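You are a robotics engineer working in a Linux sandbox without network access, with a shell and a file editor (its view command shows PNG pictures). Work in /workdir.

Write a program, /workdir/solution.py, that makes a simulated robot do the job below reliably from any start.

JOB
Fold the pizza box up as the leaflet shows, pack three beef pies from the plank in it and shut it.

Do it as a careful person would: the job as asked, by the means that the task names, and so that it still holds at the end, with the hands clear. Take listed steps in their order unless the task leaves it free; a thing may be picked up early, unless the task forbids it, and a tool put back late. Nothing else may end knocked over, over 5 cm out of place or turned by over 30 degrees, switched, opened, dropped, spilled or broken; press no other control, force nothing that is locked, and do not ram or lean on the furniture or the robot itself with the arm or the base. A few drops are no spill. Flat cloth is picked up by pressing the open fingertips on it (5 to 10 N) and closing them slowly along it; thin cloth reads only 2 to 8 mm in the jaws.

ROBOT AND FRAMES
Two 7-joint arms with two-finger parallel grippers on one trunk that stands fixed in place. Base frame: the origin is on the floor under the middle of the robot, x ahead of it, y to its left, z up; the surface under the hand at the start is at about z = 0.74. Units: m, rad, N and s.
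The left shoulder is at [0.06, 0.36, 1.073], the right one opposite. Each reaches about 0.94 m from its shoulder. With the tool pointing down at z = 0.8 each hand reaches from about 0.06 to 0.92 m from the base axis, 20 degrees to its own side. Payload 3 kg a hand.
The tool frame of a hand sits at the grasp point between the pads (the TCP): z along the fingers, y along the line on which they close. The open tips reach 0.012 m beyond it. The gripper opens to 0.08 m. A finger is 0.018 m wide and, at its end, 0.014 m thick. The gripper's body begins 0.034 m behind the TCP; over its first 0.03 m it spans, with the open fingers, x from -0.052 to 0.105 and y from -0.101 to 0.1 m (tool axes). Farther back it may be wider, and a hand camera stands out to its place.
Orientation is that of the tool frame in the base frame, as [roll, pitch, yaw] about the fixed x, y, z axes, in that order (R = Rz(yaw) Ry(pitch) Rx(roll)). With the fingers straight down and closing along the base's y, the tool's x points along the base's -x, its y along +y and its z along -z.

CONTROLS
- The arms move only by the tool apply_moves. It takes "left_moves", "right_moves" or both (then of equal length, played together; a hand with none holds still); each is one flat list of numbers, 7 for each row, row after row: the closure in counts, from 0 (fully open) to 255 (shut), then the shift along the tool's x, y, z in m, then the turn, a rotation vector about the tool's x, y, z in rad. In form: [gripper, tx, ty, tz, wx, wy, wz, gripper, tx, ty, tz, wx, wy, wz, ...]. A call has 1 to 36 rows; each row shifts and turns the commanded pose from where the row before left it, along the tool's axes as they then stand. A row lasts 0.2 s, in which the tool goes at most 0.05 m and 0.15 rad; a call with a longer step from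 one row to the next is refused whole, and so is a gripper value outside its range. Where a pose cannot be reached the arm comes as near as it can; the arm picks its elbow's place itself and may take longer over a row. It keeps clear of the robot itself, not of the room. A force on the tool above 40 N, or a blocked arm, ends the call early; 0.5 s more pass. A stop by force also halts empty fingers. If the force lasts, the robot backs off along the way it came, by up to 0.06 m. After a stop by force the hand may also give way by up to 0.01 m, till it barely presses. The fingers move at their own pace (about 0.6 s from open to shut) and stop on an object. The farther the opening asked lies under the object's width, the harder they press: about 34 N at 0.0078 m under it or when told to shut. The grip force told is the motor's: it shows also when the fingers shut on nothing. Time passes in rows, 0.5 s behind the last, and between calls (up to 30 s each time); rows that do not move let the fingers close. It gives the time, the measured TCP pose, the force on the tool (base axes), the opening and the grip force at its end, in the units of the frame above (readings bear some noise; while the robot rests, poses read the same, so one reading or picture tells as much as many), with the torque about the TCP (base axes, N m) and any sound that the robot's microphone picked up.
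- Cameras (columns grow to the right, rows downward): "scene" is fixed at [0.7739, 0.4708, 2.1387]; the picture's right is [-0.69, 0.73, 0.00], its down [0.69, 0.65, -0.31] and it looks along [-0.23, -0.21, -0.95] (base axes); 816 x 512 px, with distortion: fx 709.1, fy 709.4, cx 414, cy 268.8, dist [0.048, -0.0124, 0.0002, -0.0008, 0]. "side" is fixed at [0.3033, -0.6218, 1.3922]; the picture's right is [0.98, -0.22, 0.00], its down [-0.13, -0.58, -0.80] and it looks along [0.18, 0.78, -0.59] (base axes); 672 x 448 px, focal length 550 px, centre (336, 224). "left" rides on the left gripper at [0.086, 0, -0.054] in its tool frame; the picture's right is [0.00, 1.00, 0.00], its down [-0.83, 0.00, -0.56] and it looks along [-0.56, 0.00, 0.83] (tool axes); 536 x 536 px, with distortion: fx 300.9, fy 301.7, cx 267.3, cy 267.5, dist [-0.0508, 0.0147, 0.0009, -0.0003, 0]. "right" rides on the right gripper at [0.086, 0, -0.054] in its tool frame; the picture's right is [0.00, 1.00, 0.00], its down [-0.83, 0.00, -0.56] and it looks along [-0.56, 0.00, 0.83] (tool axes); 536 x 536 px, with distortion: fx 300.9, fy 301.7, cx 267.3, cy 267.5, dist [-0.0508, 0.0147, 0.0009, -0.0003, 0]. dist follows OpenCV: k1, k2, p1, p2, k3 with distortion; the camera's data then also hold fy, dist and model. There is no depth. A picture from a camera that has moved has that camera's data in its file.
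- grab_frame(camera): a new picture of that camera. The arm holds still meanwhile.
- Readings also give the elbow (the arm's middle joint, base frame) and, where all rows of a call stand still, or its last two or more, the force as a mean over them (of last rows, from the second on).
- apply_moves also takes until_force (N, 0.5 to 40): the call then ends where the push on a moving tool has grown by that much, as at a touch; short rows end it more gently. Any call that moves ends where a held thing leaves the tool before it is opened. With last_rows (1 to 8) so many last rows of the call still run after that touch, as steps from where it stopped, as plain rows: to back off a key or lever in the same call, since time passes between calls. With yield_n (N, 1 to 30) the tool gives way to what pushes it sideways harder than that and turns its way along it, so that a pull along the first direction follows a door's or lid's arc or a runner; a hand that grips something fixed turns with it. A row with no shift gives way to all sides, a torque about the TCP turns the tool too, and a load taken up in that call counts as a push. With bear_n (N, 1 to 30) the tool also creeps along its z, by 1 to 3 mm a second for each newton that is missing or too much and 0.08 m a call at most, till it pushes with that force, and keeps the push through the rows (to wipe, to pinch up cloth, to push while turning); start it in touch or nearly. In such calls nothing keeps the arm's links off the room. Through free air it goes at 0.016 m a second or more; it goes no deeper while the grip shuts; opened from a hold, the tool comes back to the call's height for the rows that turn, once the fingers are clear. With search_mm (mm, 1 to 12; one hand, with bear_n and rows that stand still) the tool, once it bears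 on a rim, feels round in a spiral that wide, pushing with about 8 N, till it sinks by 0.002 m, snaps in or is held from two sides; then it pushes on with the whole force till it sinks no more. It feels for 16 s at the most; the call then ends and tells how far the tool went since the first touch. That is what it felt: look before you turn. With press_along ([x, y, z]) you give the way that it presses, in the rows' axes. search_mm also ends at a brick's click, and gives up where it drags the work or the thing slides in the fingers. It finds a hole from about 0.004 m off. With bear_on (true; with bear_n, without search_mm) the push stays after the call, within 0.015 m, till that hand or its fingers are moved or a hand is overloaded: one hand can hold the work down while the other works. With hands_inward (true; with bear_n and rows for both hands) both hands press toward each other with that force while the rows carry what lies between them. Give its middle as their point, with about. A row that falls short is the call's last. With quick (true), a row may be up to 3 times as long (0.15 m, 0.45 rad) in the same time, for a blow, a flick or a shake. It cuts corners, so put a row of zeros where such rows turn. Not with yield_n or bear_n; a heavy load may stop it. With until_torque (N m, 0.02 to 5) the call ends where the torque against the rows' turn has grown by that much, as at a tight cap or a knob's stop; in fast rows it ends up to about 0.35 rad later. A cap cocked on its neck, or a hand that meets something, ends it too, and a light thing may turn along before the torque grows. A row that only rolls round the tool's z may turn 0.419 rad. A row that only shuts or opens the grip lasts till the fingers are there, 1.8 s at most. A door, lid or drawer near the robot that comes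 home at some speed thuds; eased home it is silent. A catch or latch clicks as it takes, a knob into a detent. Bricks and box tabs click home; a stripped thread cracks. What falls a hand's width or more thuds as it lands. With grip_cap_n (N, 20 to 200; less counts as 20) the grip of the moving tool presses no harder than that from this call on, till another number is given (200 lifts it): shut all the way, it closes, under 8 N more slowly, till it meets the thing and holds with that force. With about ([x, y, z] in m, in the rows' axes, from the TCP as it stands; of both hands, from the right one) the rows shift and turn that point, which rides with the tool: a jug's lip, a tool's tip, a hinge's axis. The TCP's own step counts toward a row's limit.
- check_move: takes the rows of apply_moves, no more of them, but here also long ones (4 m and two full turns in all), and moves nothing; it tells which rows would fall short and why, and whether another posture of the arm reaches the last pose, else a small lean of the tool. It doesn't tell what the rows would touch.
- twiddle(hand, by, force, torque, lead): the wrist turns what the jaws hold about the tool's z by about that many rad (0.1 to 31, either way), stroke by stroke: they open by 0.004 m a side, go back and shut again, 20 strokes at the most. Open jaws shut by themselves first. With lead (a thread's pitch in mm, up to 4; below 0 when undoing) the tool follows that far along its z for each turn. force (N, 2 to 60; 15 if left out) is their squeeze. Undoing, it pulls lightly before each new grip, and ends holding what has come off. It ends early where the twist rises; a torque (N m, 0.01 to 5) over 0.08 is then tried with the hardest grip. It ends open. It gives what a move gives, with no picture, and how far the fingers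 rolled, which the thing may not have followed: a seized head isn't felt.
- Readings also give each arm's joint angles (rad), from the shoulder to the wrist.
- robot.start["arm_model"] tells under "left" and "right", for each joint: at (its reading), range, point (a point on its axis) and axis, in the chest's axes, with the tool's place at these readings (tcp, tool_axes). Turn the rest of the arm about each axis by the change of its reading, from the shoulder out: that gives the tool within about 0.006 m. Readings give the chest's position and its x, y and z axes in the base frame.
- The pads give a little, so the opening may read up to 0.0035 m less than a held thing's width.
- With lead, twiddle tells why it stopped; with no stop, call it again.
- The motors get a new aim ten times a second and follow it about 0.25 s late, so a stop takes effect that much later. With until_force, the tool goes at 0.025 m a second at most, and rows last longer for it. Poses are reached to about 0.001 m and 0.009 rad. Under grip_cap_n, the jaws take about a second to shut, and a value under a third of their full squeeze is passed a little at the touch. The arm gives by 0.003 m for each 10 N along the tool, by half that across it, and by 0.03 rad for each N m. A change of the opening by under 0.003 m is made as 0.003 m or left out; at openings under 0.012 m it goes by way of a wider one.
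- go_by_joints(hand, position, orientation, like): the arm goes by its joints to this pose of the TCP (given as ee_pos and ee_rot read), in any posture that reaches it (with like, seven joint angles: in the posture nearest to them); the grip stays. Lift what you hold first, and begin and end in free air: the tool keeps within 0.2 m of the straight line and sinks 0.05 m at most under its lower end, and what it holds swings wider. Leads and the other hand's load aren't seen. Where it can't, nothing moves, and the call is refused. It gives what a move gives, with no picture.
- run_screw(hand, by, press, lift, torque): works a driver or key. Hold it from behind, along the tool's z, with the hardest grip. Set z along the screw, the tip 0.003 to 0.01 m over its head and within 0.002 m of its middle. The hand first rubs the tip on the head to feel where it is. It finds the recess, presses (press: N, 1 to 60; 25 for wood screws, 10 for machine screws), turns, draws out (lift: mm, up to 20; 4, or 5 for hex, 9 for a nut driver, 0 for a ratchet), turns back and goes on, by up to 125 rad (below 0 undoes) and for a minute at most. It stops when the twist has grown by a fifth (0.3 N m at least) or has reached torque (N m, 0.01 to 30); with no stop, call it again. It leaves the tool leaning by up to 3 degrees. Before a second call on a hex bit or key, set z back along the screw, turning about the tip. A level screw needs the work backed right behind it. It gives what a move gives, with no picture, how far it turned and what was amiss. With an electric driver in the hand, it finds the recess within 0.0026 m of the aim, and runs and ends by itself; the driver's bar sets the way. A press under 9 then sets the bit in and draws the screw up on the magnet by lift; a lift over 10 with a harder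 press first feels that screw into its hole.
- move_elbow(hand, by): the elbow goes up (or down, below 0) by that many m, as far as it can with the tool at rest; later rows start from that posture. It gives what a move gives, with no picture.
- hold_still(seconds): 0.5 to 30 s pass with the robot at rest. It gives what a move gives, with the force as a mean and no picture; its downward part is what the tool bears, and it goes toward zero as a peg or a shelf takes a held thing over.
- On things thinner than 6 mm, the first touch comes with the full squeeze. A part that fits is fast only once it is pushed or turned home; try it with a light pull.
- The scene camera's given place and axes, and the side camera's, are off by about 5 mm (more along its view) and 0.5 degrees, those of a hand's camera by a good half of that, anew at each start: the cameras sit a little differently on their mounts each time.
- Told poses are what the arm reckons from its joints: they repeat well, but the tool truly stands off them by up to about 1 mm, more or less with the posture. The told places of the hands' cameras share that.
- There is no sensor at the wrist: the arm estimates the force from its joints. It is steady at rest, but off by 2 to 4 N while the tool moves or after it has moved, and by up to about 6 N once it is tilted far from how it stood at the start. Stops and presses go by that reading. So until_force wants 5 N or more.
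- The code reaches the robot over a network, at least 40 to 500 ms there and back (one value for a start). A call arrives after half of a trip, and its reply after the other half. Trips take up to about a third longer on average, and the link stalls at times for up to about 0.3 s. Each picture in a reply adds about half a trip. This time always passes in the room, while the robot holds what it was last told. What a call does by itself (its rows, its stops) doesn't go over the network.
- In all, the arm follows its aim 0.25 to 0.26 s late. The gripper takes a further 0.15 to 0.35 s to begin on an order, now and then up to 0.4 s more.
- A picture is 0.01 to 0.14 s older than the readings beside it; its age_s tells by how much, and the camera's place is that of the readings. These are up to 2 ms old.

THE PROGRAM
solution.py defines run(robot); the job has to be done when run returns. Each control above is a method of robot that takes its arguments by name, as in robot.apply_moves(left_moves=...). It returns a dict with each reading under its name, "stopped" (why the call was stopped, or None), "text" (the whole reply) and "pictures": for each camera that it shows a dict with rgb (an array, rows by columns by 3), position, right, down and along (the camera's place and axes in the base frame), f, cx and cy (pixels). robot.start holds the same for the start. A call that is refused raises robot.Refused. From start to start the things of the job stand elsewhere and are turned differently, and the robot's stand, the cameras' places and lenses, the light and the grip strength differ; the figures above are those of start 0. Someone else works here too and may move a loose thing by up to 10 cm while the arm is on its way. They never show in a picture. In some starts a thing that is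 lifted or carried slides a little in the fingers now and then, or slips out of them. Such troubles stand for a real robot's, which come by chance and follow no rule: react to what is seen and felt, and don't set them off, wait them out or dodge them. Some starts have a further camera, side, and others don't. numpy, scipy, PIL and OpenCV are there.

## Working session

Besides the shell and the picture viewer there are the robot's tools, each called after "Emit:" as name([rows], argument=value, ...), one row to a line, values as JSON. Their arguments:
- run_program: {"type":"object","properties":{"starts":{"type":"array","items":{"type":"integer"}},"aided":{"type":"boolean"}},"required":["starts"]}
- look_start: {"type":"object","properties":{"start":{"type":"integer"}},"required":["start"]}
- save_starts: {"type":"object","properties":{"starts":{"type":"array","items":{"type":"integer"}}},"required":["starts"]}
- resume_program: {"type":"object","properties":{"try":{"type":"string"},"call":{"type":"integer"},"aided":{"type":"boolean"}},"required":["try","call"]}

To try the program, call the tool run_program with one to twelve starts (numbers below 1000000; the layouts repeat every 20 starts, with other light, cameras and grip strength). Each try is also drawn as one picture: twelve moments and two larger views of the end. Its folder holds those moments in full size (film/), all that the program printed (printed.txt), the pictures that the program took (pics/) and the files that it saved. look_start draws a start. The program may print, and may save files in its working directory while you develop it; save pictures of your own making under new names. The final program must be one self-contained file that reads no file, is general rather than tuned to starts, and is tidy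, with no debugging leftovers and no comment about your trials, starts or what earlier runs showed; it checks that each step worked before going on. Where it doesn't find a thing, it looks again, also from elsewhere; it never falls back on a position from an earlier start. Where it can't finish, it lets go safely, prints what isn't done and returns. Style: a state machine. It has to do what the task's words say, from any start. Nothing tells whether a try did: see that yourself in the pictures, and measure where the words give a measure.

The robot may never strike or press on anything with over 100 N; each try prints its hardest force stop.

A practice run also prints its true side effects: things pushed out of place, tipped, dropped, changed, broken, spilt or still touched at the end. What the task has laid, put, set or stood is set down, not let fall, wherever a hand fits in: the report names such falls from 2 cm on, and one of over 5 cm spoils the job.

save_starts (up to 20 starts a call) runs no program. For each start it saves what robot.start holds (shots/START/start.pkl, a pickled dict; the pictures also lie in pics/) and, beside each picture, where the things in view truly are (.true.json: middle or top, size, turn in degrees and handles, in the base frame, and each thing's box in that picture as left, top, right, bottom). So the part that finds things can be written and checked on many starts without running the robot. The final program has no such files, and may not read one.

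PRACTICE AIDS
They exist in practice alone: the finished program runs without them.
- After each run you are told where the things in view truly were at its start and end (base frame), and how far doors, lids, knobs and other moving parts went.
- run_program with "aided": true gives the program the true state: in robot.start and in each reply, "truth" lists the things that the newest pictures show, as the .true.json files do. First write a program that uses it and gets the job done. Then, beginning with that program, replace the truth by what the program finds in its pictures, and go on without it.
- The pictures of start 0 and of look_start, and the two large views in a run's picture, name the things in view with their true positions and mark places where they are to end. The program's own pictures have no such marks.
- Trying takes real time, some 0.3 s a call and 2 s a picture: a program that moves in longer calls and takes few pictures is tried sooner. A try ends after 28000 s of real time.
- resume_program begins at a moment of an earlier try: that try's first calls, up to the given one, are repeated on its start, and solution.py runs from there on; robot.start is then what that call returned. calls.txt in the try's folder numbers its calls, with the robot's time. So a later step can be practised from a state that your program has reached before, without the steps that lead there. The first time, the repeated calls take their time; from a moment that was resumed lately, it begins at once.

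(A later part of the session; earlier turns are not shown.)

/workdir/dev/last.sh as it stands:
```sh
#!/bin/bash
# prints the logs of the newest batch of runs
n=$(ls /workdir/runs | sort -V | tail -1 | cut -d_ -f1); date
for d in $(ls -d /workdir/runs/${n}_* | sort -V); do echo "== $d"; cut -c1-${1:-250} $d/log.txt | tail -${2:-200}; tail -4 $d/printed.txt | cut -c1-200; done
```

Emit:
run_program(starts=[21,22,28,30,31,35], aided=true)

```text
start 21: the program ran to its end; ended at 675 s after 285 calls; force stops 0; side effects: none; picture: runs/088_start21/film.png
truly, at the start (base frame, m): pizza box middle [0.531, 0.166, 0.741], turned -172.0 degrees; beef pie middle [0.501, 0.479, 0.766], turned 73.0 degrees; pizza box inside top [0.532, 0.165, 0.743], turned -172.0 degrees; beef pie middle [0.689, 0.423, 0.766], turned 153.0 degrees; beef pie middle [0.598, 0.463, 0.766], turned 113.0 degrees; pizza box back wall middle [0.549, 0.047, 0.741], turned to -0.0 degrees (shut 90.0, open 0.0); pizza box left back ear middle [0.663, 0.064, 0.741], turned to 0.0 degrees (shut 90.0, open 0.0); pizza box lid middle [0.565, -0.068, 0.741], turned to 0.0 degrees (shut 90.0, open 0.0); pizza box left lid wing middle [0.671, -0.055, 0.741], turned to 0.0 degrees (shut 90.0, open 0.0); pizza box right back ear middle [0.434, 0.031, 0.741], turned to 0.0 degrees (shut 90.0, open 0.0); pizza box right lid wing middle [0.461, -0.086, 0.741], turned to 0.0 degrees (shut 90.0, open 0.0); pizza box left side middle [0.646, 0.183, 0.741], turned to 0.0 degrees (shut 90.0, open 0.0); box leaflet middle [0.888, 0.053, 0.873], turned -96.0 degrees; pizza box lid flap middle [0.581, -0.177, 0.741], turned to 0.0 degrees (shut 90.0, open 0.0); plank middle [0.596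, 0.457, 0.746], turned -107.0 degrees; pizza box right side middle [0.417, 0.15, 0.741], turned to 0.0 degrees (shut 90.0, open 0.0)
truly, at the end (base frame, m): pizza box middle [0.47, 0.014, 0.741], turned 178.0 degrees; beef pie middle [0.51, 0.037, 0.757], turned 152.0 degrees; pizza box inside top [0.47, 0.012, 0.743], turned 178.0 degrees; beef pie middle [0.432, 0.044, 0.757], turned 111.0 degrees; beef pie middle [0.465, -0.024, 0.757], turned -19.0 degrees; pizza box wall top middle [0.474, 0.107, 0.79], turned to 79.3 degrees (shut 90.0, open 0.0); pizza box lid middle [0.47, 0.009, 0.79], turned to 89.3 degrees (shut 90.0, open 0.0); pizza box lid flap middle [0.474, 0.097, 0.771], turned to 100.3 degrees (shut 90.0, open 0.0); pizza box inner wall middle [0.474, 0.104, 0.767], turned to 99.7 degrees (shut 90.0, open 0.0); pizza box front wall middle [0.474, 0.111, 0.766], turned to 89.5 degrees (shut 90.0, open 0.0); pizza box right front ear middle [0.411, 0.11, 0.766], turned to 89.6 degrees (shut 90.0, open 0.0); pizza box left front ear middle [0.537, 0.105, 0.766], turned to 89.6 degrees (shut 90.0, open 0.0); pizza box right lid wing middle [0.382, 0.017, 0.771], turned to 87.6 degrees (shut 90.0, open 0.0); pizza box left lid wing middle [0.558, 0.009, 0.771], turned to 87.6 degrees (shut 90.0, open 0.0); pizza box back wall middle [0.466, -0.082, 0.766], turned to 90.5 degrees (shut 90.0, open 0.0); pizza box right side middle [0.378, 0.018, 0.766], turned to 89.1 degrees (shut 90.0, open 0.0)
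truly, parts that move: pizza box back wall turns from 90 (shut) to 0 (open) degrees: -0 at the start, -0.7 to 90.5 on the way, 90.5 at the end; pizza box left back ear turns from 90 (shut) to 0 (open) degrees: 0 at the start, -5.8 to 156.6 on the way, 90.8 at the end; pizza box lid turns from 90 (shut) to 0 (open) degrees: 0 at the start, -1.9 to 89.3 on the way, 89.3 at the end; pizza box left lid wing turns from 90 (shut) to 0 (open) degrees: 0 at the start, 0 to 98.3 on the way, 87.6 at the end; pizza box right back ear turns from 90 (shut) to 0 (open) degrees: 0 at the start, -1.8 to 158.5 on the way, 91.7 at the end; pizza box right lid wing turns from 90 (shut) to 0 (open) degrees: 0 at the start, 0 to 97.9 on the way, 87.6 at the end; pizza box left side turns from 90 (shut) to 0 (open) degrees: 0 at the start, 0 to 138.3 on the way, 89.1 at the end; pizza box lid flap turns from 90 (shut) to 0 (open) degrees: 0 at the start, 0 to 171.2 on the way, 100.3 at the end
The box is folded, packed and shut.

start 22: the program ran to its end; ended at 685 s after 313 calls; force stops 0; side effects: pz pie broken; picture: runs/088_start22/film.png
truly, at the start (base frame, m): pizza box middle [0.652, 0.174, 0.741], turned 174.0 degrees; beef pie middle [0.641, 0.607, 0.766], turned 166.0 degrees; pizza box inside top [0.652, 0.172, 0.743], turned 174.0 degrees; beef pie middle [0.544, 0.626, 0.766], turned 126.0 degrees; beef pie middle [0.446, 0.621, 0.766], turned 86.0 degrees; pizza box right back ear middle [0.524, 0.067, 0.741], turned to 0.0 degrees (shut 90.0, open 0.0); pizza box right side middle [0.537, 0.187, 0.741], turned to 0.0 degrees (shut 90.0, open 0.0); pizza box right front ear middle [0.551, 0.309, 0.741], turned to -0.0 degrees (shut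 90.0, open 0.0); pizza box right lid wing middle [0.52, -0.052, 0.741], turned to 0.0 degrees (shut 90.0, open 0.0); pizza box back wall middle [0.639, 0.054, 0.741], turned to -0.0 degrees (shut 90.0, open 0.0); pizza box lid middle [0.626, -0.061, 0.741], turned to 0.0 degrees (shut 90.0, open 0.0); plank middle [0.544, 0.62, 0.746], turned -94.0 degrees; pizza box inner wall middle [0.672, 0.348, 0.741], turned to 0.0 degrees (shut 90.0, open 0.0); pizza box wall top middle [0.669, 0.321, 0.741], turned to -0.0 degrees (shut 90.0, open 0.0); pizza box front wall middle [0.666, 0.294, 0.741], turned to -0.0 degrees (shut 90.0, open 0.0); pizza box left back ear middle [0.753, 0.042, 0.741], turned to 0.0 degrees (shut 90.0, open 0.0)
truly, at the end (base frame, m): pizza box middle [0.503, 0.022, 0.741], turned -179.0 degrees; beef pie middle [0.539, 0.049, 0.757], turned 166.0 degrees; pizza box inside top [0.503, 0.021, 0.743], turned -179.0 degrees; beef pie middle [0.466, 0.048, 0.757], turned 87.0 degrees; beef pie middle [0.503, -0.018, 0.757], turned 34.0 degrees; pizza box wall top middle [0.5, 0.116, 0.79], turned to 80.5 degrees (shut 90.0, open 0.0); pizza box lid middle [0.503, 0.018, 0.79], turned to 89.4 degrees (shut 90.0, open 0.0); pizza box lid flap middle [0.5, 0.106, 0.771], turned to 99.4 degrees (shut 90.0, open 0.0); pizza box inner wall middle [0.5, 0.112, 0.767], turned to 98.6 degrees (shut 90.0, open 0.0); pizza box front wall middle [0.5, 0.119, 0.766], turned to 89.5 degrees (shut 90.0, open 0.0); pizza box left front ear middle [0.563, 0.117, 0.766], turned to 89.6 degrees (shut 90.0, open 0.0); pizza box right front ear middle [0.438, 0.114, 0.766], turned to 89.6 degrees (shut 90.0, open 0.0); pizza box left lid wing middle [0.59, 0.023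, 0.771], turned to 87.6 degrees (shut 90.0, open 0.0); pizza box right lid wing middle [0.415, 0.019, 0.771], turned to 87.6 degrees (shut 90.0, open 0.0); pizza box back wall middle [0.505, -0.074, 0.766], turned to 90.4 degrees (shut 90.0, open 0.0); pizza box left side middle [0.594, 0.025, 0.766], turned to 89.1 degrees (shut 90.0, open 0.0)
truly, parts that move: pizza box right back ear turns from 90 (shut) to 0 (open) degrees: 0 at the start, -2.6 to 158.9 on the way, 91.5 at the end; pizza box right side turns from 90 (shut) to 0 (open) degrees: 0 at the start, 0 to 136.2 on the way, 89.1 at the end; pizza box right front ear turns from 90 (shut) to 0 (open) degrees: -0 at the start, -2.4 to 156.6 on the way, 89.6 at the end; pizza box right lid wing turns from 90 (shut) to 0 (open) degrees: 0 at the start, 0 to 96.5 on the way, 87.6 at the end; pizza box back wall turns from 90 (shut) to 0 (open) degrees: -0 at the start, -0.6 to 90.5 on the way, 90.4 at the end; pizza box lid turns from 90 (shut) to 0 (open) degrees: 0 at the start, -1.9 to 89.4 on the way, 89.4 at the end; pizza box inner wall turns from 90 (shut) to 0 (open) degrees: 0 at the start, 0 to 108.5 on the way, 98.6 at the end; pizza box wall top turns from 90 (shut) to 0 (open) degrees: -0 at the start, -0.2 to 96.5 on the way, 80.5 at the end
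While packing the pies: the fingers did not meet the pie
The box is folded, packed and shut.

start 28: the program ran to its end; ended at 626 s after 292 calls; force stops 3, the hardest at 40 N; side effects: none; picture: runs/088_start28/film.png
truly, at the start (base frame, m): pizza box middle [0.439, 0.03, 0.741], turned -164.0 degrees; beef pie middle [0.529, 0.37, 0.766], turned 69.0 degrees; pizza box inside top [0.44, 0.028, 0.743], turned -164.0 degrees; beef pie middle [0.566, 0.278, 0.766], turned 109.0 degrees; beef pie middle [0.472, 0.45, 0.766], turned 29.0 degrees; pizza box left side middle [0.551, 0.061, 0.741], turned to 0.0 degrees (shut 90.0, open 0.0); pizza box back wall middle [0.472, -0.086, 0.741], turned to -0.0 degrees (shut 90.0, open 0.0); pizza box front wall middle [0.406, 0.146, 0.741], turned to -0.0 degrees (shut 90.0, open 0.0); pizza box left back ear middle [0.583, -0.054, 0.741], turned to 0.0 degrees (shut 90.0, open 0.0); pizza box left front ear middle [0.517, 0.179, 0.741], turned to -0.0 degrees (shut 90.0, open 0.0); pizza box wall top middle [0.399, 0.172, 0.741], turned to -0.0 degrees (shut 90.0, open 0.0); pizza box right side middle [0.328, -0.002, 0.741], turned to 0.0 degrees (shut 90.0, open 0.0); plank middle [0.524, 0.367, 0.746], turned -151.0 degrees; pizza box inner wall middle [0.391, 0.198, 0.741], turned to 0.0 degrees (shut 90.0, open 0.0); pizza box right back ear middle [0.361, -0.117, 0.741], turned to 0.0 degrees (shut 90.0, open 0.0); pizza box right front ear middle [0.295, 0.116, 0.741], turned to -0.0 degrees (shut 90.0, open 0.0)
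truly, at the end (base frame, m): pizza box middle [0.441, -0.047, 0.741], turned 180.0 degrees; beef pie middle [0.481, -0.023, 0.757], turned 168.0 degrees; pizza box inside top [0.441, -0.049, 0.743], turned 180.0 degrees; beef pie middle [0.407, -0.023, 0.757], turned 122.0 degrees; beef pie middle [0.472, 0.45, 0.766], turned 29.0 degrees; plank middle [0.524, 0.367, 0.746], turned -151.0 degrees; pizza box lid flap middle [0.441, -0.303, 0.904], turned to 100.0 degrees (shut 90.0, open 0.0); pizza box left lid wing middle [0.541, -0.245, 0.842], turned to 44.6 degrees (shut 90.0, open 0.0); pizza box lid middle [0.441, -0.251, 0.83], turned to 8.3 degrees (shut 90.0, open 0.0); pizza box right lid wing middle [0.34, -0.244, 0.842], turned to 44.3 degrees (shut 90.0, open 0.0); pizza box left back ear middle [0.506, -0.14, 0.766], turned to 90.7 degrees (shut 90.0, open 0.0); pizza box back wall middle [0.441, -0.164, 0.755], turned to 34.0 degrees (shut 90.0, open 0.0); pizza box right back ear middle [0.376, -0.14, 0.766], turned to 90.4 degrees (shut 90.0, open 0.0); pizza box left side middle [0.534, -0.047, 0.766], turned to 88.6 degrees (shut 90.0, open 0.0); pizza box right side middle [0.349, -0.047, 0.766], turned to 88.7 degrees (shut 90.0, open 0.0); pizza box wall top middle [0.442, 0.047, 0.79], turned to 79.8 degrees (shut 90.0, open 0.0)
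truly, parts that move: pizza box left side turns from 90 (shut) to 0 (open) degrees: 0 at the start, 0 to 138.3 on the way, 88.6 at the end; pizza box back wall turns from 90 (shut) to 0 (open) degrees: -0 at the start, -0.8 to 34.1 on the way, 34 at the end; pizza box front wall turns from 90 (shut) to 0 (open) degrees: -0 at the start, -0.1 to 90 on the way, 89.5 at the end; pizza box left back ear turns from 90 (shut) to 0 (open) degrees: 0 at the start, -5.7 to 156.9 on the way, 90.7 at the end; pizza box left front ear turns from 90 (shut) to 0 (open) degrees: -0 at the start, -5.5 to 158.1 on the way, 89.9 at the end; pizza box wall top turns from 90 (shut) to 0 (open) degrees: -0 at the start, -0.3 to 89.8 on the way, 79.8 at the end; pizza box right side turns from 90 (shut) to 0 (open) degrees: 0 at the start, 0 to 136.2 on the way, 88.7 at the end; pizza box inner wall turns from 90 (shut) to 0 (open) degrees: 0 at the start, 0 to 109.2 on the way, 99.2 at the end
While packing the pies: the fingers did not meet the pie
While packing the pies: stopped in row 3 (left hand): the force on the tool passed its limit at 40 N (the readings are from after the stop); the commanded pose is now the measured one
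While packing the pies: stopped in row 3 (left hand): the arm was blocked (forearm on something outside); the commanded pose is now the measured one
While letting go: stopped in row 2 (left hand): the arm was blocked (forearm on something outside); the commanded pose is now the measured one
While finding the box: stopped in row 3 (left hand): the arm was blocked (forearm on something outside); the commanded pose is now the measured one
While letting go: stopped in row 3 (left hand): the arm was blocked (forearm on something outside); the commanded pose is now the measured one
While packing the pies: stopped in row 2 (left hand): the force on the tool passed its limit at 40 N (the readings are from after the stop); the commanded pose is now the measured one
While letting go: stopped in row 3 (left hand): the force on the tool passed its limit at 40 N (the readings are from after the stop); the commanded pose is now the measured one

start 30: the program ran to its end; ended at 742 s after 334 calls; force stops 0; side effects: pz pie broken; pz pie broken; pz pie broken; picture: runs/088_start30/film.png
truly, at the start (base frame, m): pizza box middle [0.606, 0.196, 0.741], turned 171.0 degrees; beef pie middle [0.68, 0.505, 0.766], turned -94.0 degrees; pizza box inside top [0.606, 0.194, 0.743], turned 171.0 degrees; beef pie middle [0.581, 0.499, 0.766], turned -54.0 degrees; beef pie middle [0.484, 0.517, 0.766], turned -14.0 degrees; pizza box back wall middle [0.588, 0.077, 0.741], turned to -0.0 degrees (shut 90.0, open 0.0); pizza box right back ear middle [0.474, 0.095, 0.741], turned to 0.0 degrees (shut 90.0, open 0.0); pizza box right side middle [0.492, 0.214, 0.741], turned to 0.0 degrees (shut 90.0, open 0.0); pizza box left back ear middle [0.702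, 0.06, 0.741], turned to 0.0 degrees (shut 90.0, open 0.0); pizza box lid middle [0.57, -0.037, 0.741], turned to 0.0 degrees (shut 90.0, open 0.0); plank middle [0.581, 0.505, 0.746], turned 86.0 degrees; pizza box left side middle [0.72, 0.178, 0.741], turned to 0.0 degrees (shut 90.0, open 0.0); pizza box right front ear middle [0.511, 0.335, 0.741], turned to -0.0 degrees (shut 90.0, open 0.0); pizza box right lid wing middle [0.465, -0.024, 0.741], turned to 0.0 degrees (shut 90.0, open 0.0); pizza box left lid wing middle [0.674, -0.057, 0.741], turned to 0.0 degrees (shut 90.0, open 0.0); pizza box front wall middle [0.625, 0.315, 0.741], turned to -0.0 degrees (shut 90.0, open 0.0)
truly, at the end (base frame, m): pizza box middle [0.505, 0.025, 0.741], turned 178.0 degrees; beef pie middle [0.542, 0.049, 0.757], turned -56.0 degrees; pizza box inside top [0.505, 0.023, 0.743], turned 178.0 degrees; beef pie middle [0.471, 0.052, 0.757], turned -96.0 degrees; pizza box wall top middle [0.509, 0.118, 0.79], turned to 79.5 degrees (shut 90.0, open 0.0); pizza box lid middle [0.505, 0.02, 0.789], turned to 89.6 degrees (shut 90.0, open 0.0); pizza box lid flap middle [0.509, 0.107, 0.77], turned to 101.8 degrees (shut 90.0, open 0.0); pizza box inner wall middle [0.509, 0.114, 0.767], turned to 99.5 degrees (shut 90.0, open 0.0); pizza box front wall middle [0.51, 0.121, 0.766], turned to 89.5 degrees (shut 90.0, open 0.0); pizza box right front ear middle [0.447, 0.121, 0.766], turned to 89.6 degrees (shut 90.0, open 0.0); pizza box left front ear middle [0.572, 0.115, 0.766], turned to 89.6 degrees (shut 90.0, open 0.0); pizza box right lid wing middle [0.418, 0.027, 0.77], turned to 87.6 degrees (shut 90.0, open 0.0); pizza box left lid wing middle [0.593, 0.02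, 0.77], turned to 87.6 degrees (shut 90.0, open 0.0); pizza box right side middle [0.414, 0.029, 0.766], turned to 89.1 degrees (shut 90.0, open 0.0); pizza box left side middle [0.597, 0.021, 0.766], turned to 89.1 degrees (shut 90.0, open 0.0); pizza box back wall middle [0.501, -0.072, 0.766], turned to 90.5 degrees (shut 90.0, open 0.0)
truly, parts that move: pizza box back wall turns from 90 (shut) to 0 (open) degrees: -0 at the start, -0.6 to 90.5 on the way, 90.5 at the end; pizza box right back ear turns from 90 (shut) to 0 (open) degrees: 0 at the start, -1.3 to 157.2 on the way, 90.7 at the end; pizza box right side turns from 90 (shut) to 0 (open) degrees: 0 at the start, 0 to 135.3 on the way, 89.1 at the end; pizza box left back ear turns from 90 (shut) to 0 (open) degrees: 0 at the start, -6.8 to 158.6 on the way, 91.9 at the end; pizza box lid turns from 90 (shut) to 0 (open) degrees: 0 at the start, -2 to 89.6 on the way, 89.6 at the end; pizza box left side turns from 90 (shut) to 0 (open) degrees: 0 at the start, 0 to 139.1 on the way, 89.1 at the end; pizza box right front ear turns from 90 (shut) to 0 (open) degrees: -0 at the start, -1.2 to 156.7 on the way, 89.6 at the end; pizza box right lid wing turns from 90 (shut) to 0 (open) degrees: 0 at the start, -0.1 to 97 on the way, 87.6 at the end
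While packing the pies: the fingers did not meet the pie
While packing the pies: the fingers did not meet the pie
The box is folded, packed and shut.

start 31: the program ran to its end; ended at 620 s after 308 calls; force stops 0; side effects: none; picture: runs/088_start31/film.png
truly, at the start (base frame, m): pizza box middle [0.67, 0.063, 0.741], turned 142.0 degrees; beef pie middle [0.676, 0.449, 0.766], turned -50.0 degrees; pizza box inside top [0.669, 0.061, 0.743], turned 142.0 degrees; beef pie middle [0.578, 0.462, 0.766], turned -10.0 degrees; beef pie middle [0.774, 0.46, 0.766], turned -90.0 degrees; pizza box right back ear middle [0.506, 0.038, 0.741], turned to 0.0 degrees (shut 90.0, open 0.0); pizza box right lid wing middle [0.44, -0.062, 0.741], turned to 0.0 degrees (shut 90.0, open 0.0); pizza box back wall middle [0.597, -0.033, 0.741], turned to -0.0 degrees (shut 90.0, open 0.0); pizza box right side middle [0.579, 0.133, 0.741], turned to 0.0 degrees (shut 90.0, open 0.0); pizza box lid middle [0.526, -0.124, 0.741], turned to 0.0 degrees (shut 90.0, open 0.0); pizza box lid flap middle [0.458, -0.212, 0.741], turned to 0.0 degrees (shut 90.0, open 0.0); pizza box left back ear middle [0.688, -0.103, 0.741], turned to 0.0 degrees (shut 90.0, open 0.0); pizza box left lid wing middle [0.608, -0.191, 0.741], turned to 0.0 degrees (shut 90.0, open 0.0); pizza box right front ear middle [0.654, 0.23, 0.741], turned to -0.0 degrees (shut 90.0, open 0.0); plank middle [0.676, 0.455, 0.746], turned 90.0 degrees; pizza box left side middle [0.762, -0.008, 0.741], turned to 0.0 degrees (shut 90.0, open 0.0)
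truly, at the end (base frame, m): pizza box middle [0.631, -0.021, 0.741], turned -180.0 degrees; beef pie middle [0.676, 0.449, 0.766], turned -50.0 degrees; pizza box inside top [0.631, -0.023, 0.743], turned -180.0 degrees; beef pie middle [0.578, 0.462, 0.766], turned -10.0 degrees; beef pie middle [0.774, 0.46, 0.766], turned -90.0 degrees; pizza box wall top middle [0.63, 0.072, 0.79], turned to 76.2 degrees (shut 90.0, open 0.0); pizza box inner wall middle [0.63, 0.068, 0.767], turned to 102.7 degrees (shut 90.0, open 0.0); pizza box front wall middle [0.63, 0.076, 0.766], turned to 89.6 degrees (shut 90.0, open 0.0); pizza box left front ear middle [0.693, 0.072, 0.766], turned to 89.6 degrees (shut 90.0, open 0.0); pizza box right front ear middle [0.567, 0.072, 0.766], turned to 89.6 degrees (shut 90.0, open 0.0); pizza box lid middle [0.631, -0.258, 0.741], turned to 0.0 degrees (shut 90.0, open 0.0); pizza box left lid wing middle [0.721, -0.26, 0.76], turned to 80.4 degrees (shut 90.0, open 0.0); pizza box left side middle [0.723, -0.021, 0.766], turned to 88.7 degrees (shut 90.0, open 0.0); pizza box right side middle [0.538, -0.022, 0.766], turned to 88.7 degrees (shut 90.0, open 0.0); pizza box right lid wing middle [0.527, -0.261, 0.748], turned to 20.9 degrees (shut 90.0, open 0.0); pizza box back wall middle [0.631, -0.142, 0.741], turned to -0.0 degrees (shut 90.0, open 0.0)
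truly, parts that move: pizza box right back ear turns from 90 (shut) to 0 (open) degrees: 0 at the start, 0 to 155.1 on the way, 89.5 at the end; pizza box right lid wing turns from 90 (shut) to 0 (open) degrees: 0 at the start, 0 to 43.4 on the way, 20.9 at the end; pizza box back wall turns from 90 (shut) to 0 (open) degrees: -0 at the start, -0.6 to 0.2 on the way, -0 at the end; pizza box right side turns from 90 (shut) to 0 (open) degrees: 0 at the start, 0 to 132 on the way, 88.7 at the end; pizza box lid turns from 90 (shut) to 0 (open) degrees: 0 at the start, -0.4 to 0.4 on the way, 0 at the end; pizza box lid flap turns from 90 (shut) to 0 (open) degrees: 0 at the start, -0.1 to 0.2 on the way, 0.2 at the end; pizza box left back ear turns from 90 (shut) to 0 (open) degrees: 0 at the start, -12.3 to 158.6 on the way, 91.4 at the end; pizza box left lid wing turns from 90 (shut) to 0 (open) degrees: 0 at the start, 0 to 150.5 on the way, 80.4 at the end
While folding the side walls: out of reach
While folding the wings: a flap has not come up
While folding the wings: a flap has not come up
While folding the wings: a flap has not come up
Not finished: folding the wings did not succeed, and the steps after it are not done.

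start 35: the program ran to its end; ended at 608 s after 297 calls; force stops 0; side effects: none; picture: runs/088_start35/film.png
truly, at the start (base frame, m): pizza box middle [0.387, 0.09, 0.741], turned -175.0 degrees; beef pie middle [0.513, 0.53, 0.766], turned -144.0 degrees; pizza box inside top [0.387, 0.088, 0.743], turned -175.0 degrees; beef pie middle [0.377, 0.388, 0.766], turned 136.0 degrees; beef pie middle [0.436, 0.467, 0.766], turned 176.0 degrees; pizza box back wall middle [0.398, -0.03, 0.741], turned to -0.0 degrees (shut 90.0, open 0.0); pizza box left side middle [0.503, 0.101, 0.741], turned to 0.0 degrees (shut 90.0, open 0.0); pizza box left back ear middle [0.513, -0.019, 0.741], turned to 0.0 degrees (shut 90.0, open 0.0); pizza box right side middle [0.272, 0.08, 0.741], turned to 0.0 degrees (shut 90.0, open 0.0); plank middle [0.441, 0.463, 0.746], turned -44.0 degrees; pizza box right back ear middle [0.283, -0.04, 0.741], turned to 0.0 degrees (shut 90.0, open 0.0); pizza box front wall middle [0.376, 0.21, 0.741], turned to -0.0 degrees (shut 90.0, open 0.0); pizza box wall top middle [0.374, 0.238, 0.741], turned to -0.0 degrees (shut 90.0, open 0.0); pizza box left front ear middle [0.491, 0.223, 0.741], turned to -0.0 degrees (shut 90.0, open 0.0); pizza box lid middle [0.409, -0.145, 0.741], turned to 0.0 degrees (shut 90.0, open 0.0); pizza box right front ear middle [0.261, 0.201, 0.741], turned to -0.0 degrees (shut 90.0, open 0.0)
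truly, at the end (base frame, m): pizza box middle [0.41, 0.022, 0.741], turned 179.0 degrees; pizza box inside top [0.41, 0.02, 0.743], turned 179.0 degrees; beef pie middle [0.411, -0.018, 0.757], turned 126.0 degrees; pizza box wall top middle [0.411, 0.115, 0.79], turned to 79.3 degrees (shut 90.0, open 0.0); pizza box lid middle [0.41, 0.017, 0.789], turned to 89.6 degrees (shut 90.0, open 0.0); pizza box lid flap middle [0.411, 0.105, 0.77], turned to 99.8 degrees (shut 90.0, open 0.0); pizza box inner wall middle [0.411, 0.112, 0.767], turned to 99.7 degrees (shut 90.0, open 0.0); pizza box front wall middle [0.412, 0.119, 0.766], turned to 89.5 degrees (shut 90.0, open 0.0); pizza box left front ear middle [0.474, 0.115, 0.766], turned to 89.6 degrees (shut 90.0, open 0.0); pizza box left lid wing middle [0.498, 0.019, 0.77], turned to 87.6 degrees (shut 90.0, open 0.0); pizza box right lid wing middle [0.322, 0.022, 0.77], turned to 87.6 degrees (shut 90.0, open 0.0); pizza box back wall middle [0.409, -0.074, 0.766], turned to 90.5 degrees (shut 90.0, open 0.0); pizza box left side middle [0.502, 0.021, 0.766], turned to 89.1 degrees (shut 90.0, open 0.0); pizza box right side middle [0.318, 0.023, 0.766], turned to 89.1 degrees (shut 90.0, open 0.0); pizza box right back ear middle [0.344, -0.07, 0.766], turned to 90.0 degrees (shut 90.0, open 0.0); pizza box left back ear middle [0.474, -0.072, 0.766], turned to 90.0 degrees (shut 90.0, open 0.0)
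truly, parts that move: pizza box back wall turns from 90 (shut) to 0 (open) degrees: -0 at the start, -0.7 to 90.5 on the way, 90.5 at the end; pizza box left side turns from 90 (shut) to 0 (open) degrees: 0 at the start, 0 to 137.5 on the way, 89.1 at the end; pizza box left back ear turns from 90 (shut) to 0 (open) degrees: 0 at the start, -4.6 to 156.2 on the way, 90 at the end; pizza box right side turns from 90 (shut) to 0 (open) degrees: 0 at the start, 0 to 135.9 on the way, 89.1 at the end; pizza box right back ear turns from 90 (shut) to 0 (open) degrees: 0 at the start, -2.2 to 157.3 on the way, 90 at the end; pizza box front wall turns from 90 (shut) to 0 (open) degrees: -0 at the start, -0.1 to 90.2 on the way, 89.5 at the end; pizza box wall top turns from 90 (shut) to 0 (open) degrees: -0 at the start, -0.3 to 80.5 on the way, 79.3 at the end; pizza box left front ear turns from 90 (shut) to 0 (open) degrees: -0 at the start, -4.4 to 157.4 on the way, 89.6 at the end
The box is folded, packed and shut.
```

```bash
cd /workdir; dev/last.sh 170
```

```text
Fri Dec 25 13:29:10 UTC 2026
== /workdir/runs/088_start21
calib         t=24 box 531 166 8.3 
find          t=35 box 531 166 8.3 
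place         t=63 box 531 166 8.3 
place         t=100 box 466 -19 -0.2 
sides         t=147 box 467 -19 0.1 inner=-1 fS=82 nS=80
back_ears     t=198 box 468 -19 0.1 fS=74 fBe=91 nS=74 nBe=91
front_ears    t=253 box 468 -19 0.2 fS=78 fFe=96 nS=76 nFe=96
front         t=296 box 469 -19 0.3 front=35 inner=38 !TRUE [-0.  -0.3 -0. ] inner=33
  NOTE t=330 heard: click, click
roll          t=344 box 468 -19 0.1 front=90 top=80 inner=99 fS=89 fFe=90 nS=89 nFe=90
wings         t=379 box 468 -20 -0.0 fW=44 nW=43
flap          t=429 box 470 -19 -0.1 flap=104
lid_off_table t=469 box 470 -20 -0.1 back=13 lid=-3
lid_up        t=514 box 471 -20 0.0 back=36 lid=6
pack          t=544 box 471 -20 0.0 
pack          t=577 box 471 -20 0.0 
pack          t=607 box 471 -20 0.0 
shut          t=640 box 470 22 -2.0 back=91 lid=71 fW=88 fBe=84 nW=88
shut          t=650 box 470 22 -2.0 fW=86 fBe=83
press         t=673 box 470 14 -2.4 lid=88 !TRUE [-0.2  0.1  0. ] fBe=91
The box is folded, packed and shut.
== /workdir/runs/088_start22
calib         t=22 box 652 175 -6.6 
find          t=33 box 652 174 -6.6 
place         t=66 box 652 175 -6.6 
place         t=101 box 496 -19 -0.1 
sides         t=145 box 497 -19 0.2 fS=82 nS=81
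back_ears     t=194 box 497 -19 0.2 fS=75 fBe=88 nS=73 nBe=92
front_ears    t=243 box 497 -19 0.2 flap=0 fS=77 fFe=96 nS=76 nFe=97
front         t=282 box 499 -20 0.3 front=35 top=7 inner=32
  NOTE t=316 heard: click, click
roll          t=329 box 498 -19 0.6 front=90 top=80 inner=99 fS=89 fFe=90 nS=89 nFe=90
wings         t=362 box 497 -19 0.6 fW=43 nW=41
flap          t=409 box 499 -19 0.1 flap=104
lid_off_table t=446 box 500 -19 0.1 back=14 lid=-4
lid_up        t=488 box 500 -18 0.3 back=36 lid=5
find_pies     t=501 box 500 -18 0.3 
pack          t=531 box 500 -18 0.3 flap=104
  TROUBLE the fingers did not meet the pie
pack          t=558 box 500 -18 0.3 flap=106 !TRUE [-0.2  0.8 -0.3] flap=99
pack          t=588 box 500 -18 0.3 flap=104
pack          t=621 box 500 -18 0.3 
shut          t=653 box 502 29 1.5 back=91 lid=72 fW=89 fBe=84 nW=87
shut          t=662 box 502 30 1.5 nW=81
press         t=684 box 502 23 1.4 lid=87 nW=78 !TRUE [-0.2  0.8 -0.1] lid=89 nW=88
While packing the pies: the fingers did not meet the pie
The box is folded, packed and shut.
== /workdir/runs/088_start28
calib         t=22 box 440 30 15.5 
find          t=33 box 440 30 15.5 fW=2
place         t=43 box 440 30 15.5 
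place         t=71 box 436 -26 -0.1 
place         t=93 box 434 -44 -0.1 
sides         t=137 box 436 -44 -0.0 fS=82 nS=81
back_ears     t=186 box 436 -44 0.0 fS=76 fBe=88 nS=74 nBe=92
front_ears    t=238 box 437 -44 0.0 fFe=93 nS=76 nFe=92
front         t=279 box 437 -44 0.3 front=36 top=6 inner=34
  NOTE t=313 heard: click, click
roll          t=327 box 438 -45 0.1 front=90 top=80 inner=99 fS=89 fFe=90 nS=89 nFe=90
wings         t=361 box 439 -45 -0.3 fW=43 nW=43
flap          t=409 box 441 -45 -0.6 flap=104
lid_off_table t=449 box 441 -46 -0.6 back=12 lid=-2
lid_up        t=491 box 442 -47 -0.5 back=34 lid=8 flap=106 !TRUE [ 0.4  0.2 -0.3] flap=100
pack          t=522 box 442 -47 -0.5 flap=104
  TROUBLE the fingers did not meet the pie
pack          t=548 box 442 -47 -0.5 flap=102
pack          t=580 box 442 -47 -0.5 flap=103
STOP 595 pack/attempt l[28 497 105] e[0 0 0] F[-1 -2 -0] w76 g0 elb -58 44 y328 
    stopped in row 3 (left hand): the force on the tool passed its limit at 40 N (the readings are from after the 
  TROUBLE stopped in row 3 (left hand): the force on the tool passed its limit at 40 N (th
STOP 599 view/look l[29 496 182] e[0 0 0] F[-1 -1 0] w80 g0 r[ 1 -220 284] e[0 0 0] F[0 -0 0] w80 g0 elb 59 48 y428 
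    stopped in row 3 (left hand): the arm was blocked (forearm on something outside); the commanded pose is now th the left forearm leant on something, up to 64 N
  TROUBLE stopped in row 3 (left hand): the arm was blocked (forearm on something outside)
STOP 601 rise/let_go l[29 494 184] e[0 0 0] F[-2 -2 0] w76 g0 elb 48 49 y417 
    stopped in row 2 (left hand): the arm was blocked (forearm on something outside); the commanded pose is now th the left forearm leant on something, up to 34 N
STOP 604 view/find l[-6 408 201] e[0 0 0] F[-2 -1 -0] w80 g0 r[-40 -306 298] e[0 0 0] F[-0 1 0] w80 g0 elb 61 51 y427 
    stopped in row 3 (left hand): the arm was blocked (forearm on something outside); the commanded pose is now th the left forearm leant on something, up to 34 N
  TROUBLE stopped in row 3 (left hand): the arm was blocked (forearm on something outside)
STOP 606 rise/let_go l[-6 406 205] e[0 0 0] F[-2 -0 -1] w76 g0 elb 53 51 y418 
    stopped in row 3 (left hand): the arm was blocked (forearm on something outside); the commanded pose is now th the left forearm leant on something, up to 36 N
find          t=616 box 442 -46 -0.5 
STOP 623 pack/attempt l[30 498 109] e[0 0 0] F[-3 -7 2] w76 g0 elb -41 -3 y344 
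    stopped in row 2 (left hand): the force on the tool passed its limit at 40 N (the readings are from after the 
  TROUBLE stopped in row 2 (left hand): the force on the tool passed its limit at 40 N (th
STOP 625 rise/let_go l[30 497 140] e[0 0 0] F[0 -3 2] w76 g0 elb -3 -3 y375 
    stopped in row 3 (left hand): the force on the tool passed its limit at 40 N (the readings are from after the 
While finding the box: stopped in row 3 (left hand): the arm was blocked (forearm on something outside); the commanded pose is now the measured one
While letting go: stopped in row 3 (left hand): the arm was blocked (forearm on something outside); the commanded pose is now the measured one
While packing the pies: stopped in row 2 (left hand): the force on the tool passed its limit at 40 N (the readings are from after the stop); the commanded pose is now the measured one
While letting go: stopped in row 3 (left hand): the force on the tool passed its limit at 40 N (the readings are from after the stop); the commanded pose is now the measured one
== /workdir/runs/088_start30
calib         t=24 box 606 195 -9.1 
find          t=36 box 606 196 -9.0 top=2
place         t=70 box 606 196 -9.0 top=0
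place         t=106 box 495 -19 -0.3 
sides         t=152 box 497 -20 -0.2 fS=83 nS=80
back_ears     t=203 box 497 -20 -0.2 fS=78 fBe=91 nS=73 nBe=91
front_ears    t=253 box 497 -20 -0.2 top=-0 fFe=95 nS=75 nFe=92
front         t=297 box 499 -20 0.0 front=34 top=6 inner=35
  NOTE t=333 heard: click, click
roll          t=347 box 498 -20 -0.1 front=90 top=80 inner=99 fS=89 fFe=90 nS=89 nFe=90
wings         t=384 box 501 -20 -0.7 fW=44 nW=42
flap          t=435 box 505 -20 -0.9 flap=104
lid_off_table t=475 box 506 -20 -0.9 back=12 lid=-3
lid_up        t=519 box 507 -19 -0.7 back=34 lid=8 flap=108 !TRUE [-0.1  0.2 -0.4] flap=102
  TROUBLE the fingers did not meet the pie
pack          t=551 box 506 -19 -0.7 flap=106
  TROUBLE the fingers did not meet the pie
pack          t=580 box 507 -20 -0.7 flap=105
pack          t=612 box 506 -19 -0.7 
pack          t=644 box 507 -20 -0.7 flap=104
pack          t=675 box 507 -19 -0.7 
shut          t=708 box 506 25 -2.7 back=92 lid=74 fW=88 fBe=84 nW=88 nBe=85
shut          t=718 box 506 26 -2.6 flap=104 !TRUE [-0.2 -0.5 -0.2] fBe=92
press         t=741 box 505 25 -2.5 lid=87 !TRUE [ 0.1 -0.2  0.1] fBe=92 lid=90
While packing the pies: the fingers did not meet the pie
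While packing the pies: the fingers did not meet the pie
The box is folded, packed and shut.
== /workdir/runs/088_start31
STOP 23 view/find l[31 88 183] e[0 0 0] F[-0 -1 1] w80 g0 r[20 -248 190] e[0 0 0] F[-1 2 -1] w80 g0 elb -15 -6 y239 
     left hand out of reach, approached as far as the arm can: row 14 (row 14: the arm is stretched; short by 0.004 m and 0.105 rad)
calib         t=23 box 671 63 -37.7 
find          t=32 box 671 63 -37.7 nW=3
place         t=81 box 671 63 -37.7 
STOP 115 view/look l[26 59 189] e[0 0 0] F[-1 0 0] w80 g0 r[70 -304 188] e[0 0 0] F[-1 -0 -0] w80 g0 elb -42 -294 y212 
     right hand out of reach, approached as far as the arm can: row 21 (row 21: joint 2, 7 at its end (1 is at the shoulder); short by 0.001 m and 0.07 rad)
STOP 119 view/look l[26 59 190] e[0 0 0] F[0 0 -0] w80 g0 r[69 -302 188] e[0 0 0] F[-1 0 -2] w80 g0 elb -42 -294 y212 
     right hand out of reach, approached as far as the arm can: row 2 (row 2: joint 2, 7 at its end (1 is at the shoulder); short by 0.006 m and 0.122 rad)
place         t=119 box 562 -27 -0.1 top=2 nS=2 nW=0 nFe=2
STOP 125 line_up/fold_sides l[22 70 187] e[0 0 0] F[-1 -0 1] w80 g0 r[60 -292 188] e[0 0 0] F[-1 1 -2] w80 g0 elb -43 -295 y212 
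     right hand out of reach, approached as far as the arm can: row 1 (row 1: joint 2, 7 at its end (1 is at the shoulder); short by 0.012 m and 0.122 rad)
  TROUBLE out of reach
STOP 129 view/look l[29 63 200] e[0 0 0] F[-3 -1 1] w80 g0 r[60 -291 202] e[0 0 0] F[-1 -1 -1] w80 g0 elb -42 -294 y211 
     right hand out of reach, approached as far as the arm can: row 2 (row 2: joint 2, 7 at its end (1 is at the shoulder); short by 0.002 m and 0.105 rad)
sides         t=144 box 562 -27 -0.1 
sides         t=191 box 566 -26 -0.0 fS=84 nS=78 nFe=-0
back_ears     t=240 box 566 -27 0.0 fS=79 fBe=92 nS=72 nBe=91
front_ears    t=292 box 567 -26 -0.0 fFe=97 nS=75 nFe=96
front         t=335 box 568 -28 0.1 front=34 top=11 inner=32
  NOTE t=372 heard: click, click
roll          t=386 box 567 -26 0.6 front=90 top=80 inner=99 fS=89 fFe=90 nS=89 nFe=90
wings         t=419 box 588 -25 -0.6 flap=0 fW=68 nW=20
wings         t=446 box 668 -27 -0.5 fW=80
STOP 452 view/look l[48 28 199] e[0 0 0] F[0 -1 0] w80 g0 r[54 -274 200] e[0 0 0] F[-0 0 -2] w80 g0 elb -28 -15 y182 
     left hand out of reach, approached as far as the arm can: row 10 (row 10: the arm is stretched; short by 0.007 m and 0.052 rad)
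wings         t=455 box 668 -27 -0.5 
drag          t=478 box 556 -22 0.5 
  TROUBLE a flap has not come up
wings         t=501 box 631 -23 1.9 
wings         t=510 box 631 -23 1.9 
drag          t=531 box 555 -21 0.2 
  TROUBLE a flap has not come up
wings         t=554 box 631 -20 0.1 
wings         t=563 box 631 -20 0.2 nW=18
drag          t=584 box 555 -21 0.2 
  TROUBLE a flap has not come up
wings         t=608 box 631 -21 0.1 
wings         t=619 box 631 -21 0.2 
While folding the wings: a flap has not come up
While folding the wings: a flap has not come up
While folding the wings: a flap has not come up
Not finished: folding the wings did not succeed, and the steps after it are not done.
== /workdir/runs/088_start35
calib         t=22 box 387 90 5.1 
find          t=32 box 388 90 5.1 
place         t=41 box 387 90 5.1 
place         t=66 box 408 -19 -0.3 
sides         t=106 box 409 -18 -0.5 fS=81 nS=80
back_ears     t=150 box 410 -18 -0.4 fS=74 fBe=91 nS=74 nBe=91
front_ears    t=196 box 410 -18 -0.4 fS=77 fFe=92 nS=76 nFe=92
front         t=232 box 410 -19 -0.2 front=36 top=4 inner=35
roll          t=294 box 407 -18 -0.1 front=89 top=66 inner=127 fS=89 nS=89 !TRUE [-0.1 -0.6 -0.2] top=75 inner=104
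  NOTE t=306 heard: click, click
tabs          t=317 box 408 -18 0.2 top=80 inner=99 fFe=90 nFe=90
wings         t=348 box 407 -17 -0.0 fW=43 nW=43
flap          t=393 box 409 -18 -0.3 flap=104
lid_off_table t=430 box 410 -19 -0.4 back=12 lid=-3
lid_up        t=469 box 410 -19 -0.3 back=35 lid=7
pack          t=495 box 410 -19 -0.3 flap=101
pack          t=521 box 410 -19 -0.3 flap=99
pack          t=549 box 410 -19 -0.3 
shut          t=578 box 410 28 -0.9 back=91 lid=74 fW=88 nW=86
shut          t=587 box 410 29 -0.8 fBe=85 nW=88
press         t=607 box 410 22 -0.9 lid=88
The box is folded, packed and shut.
```

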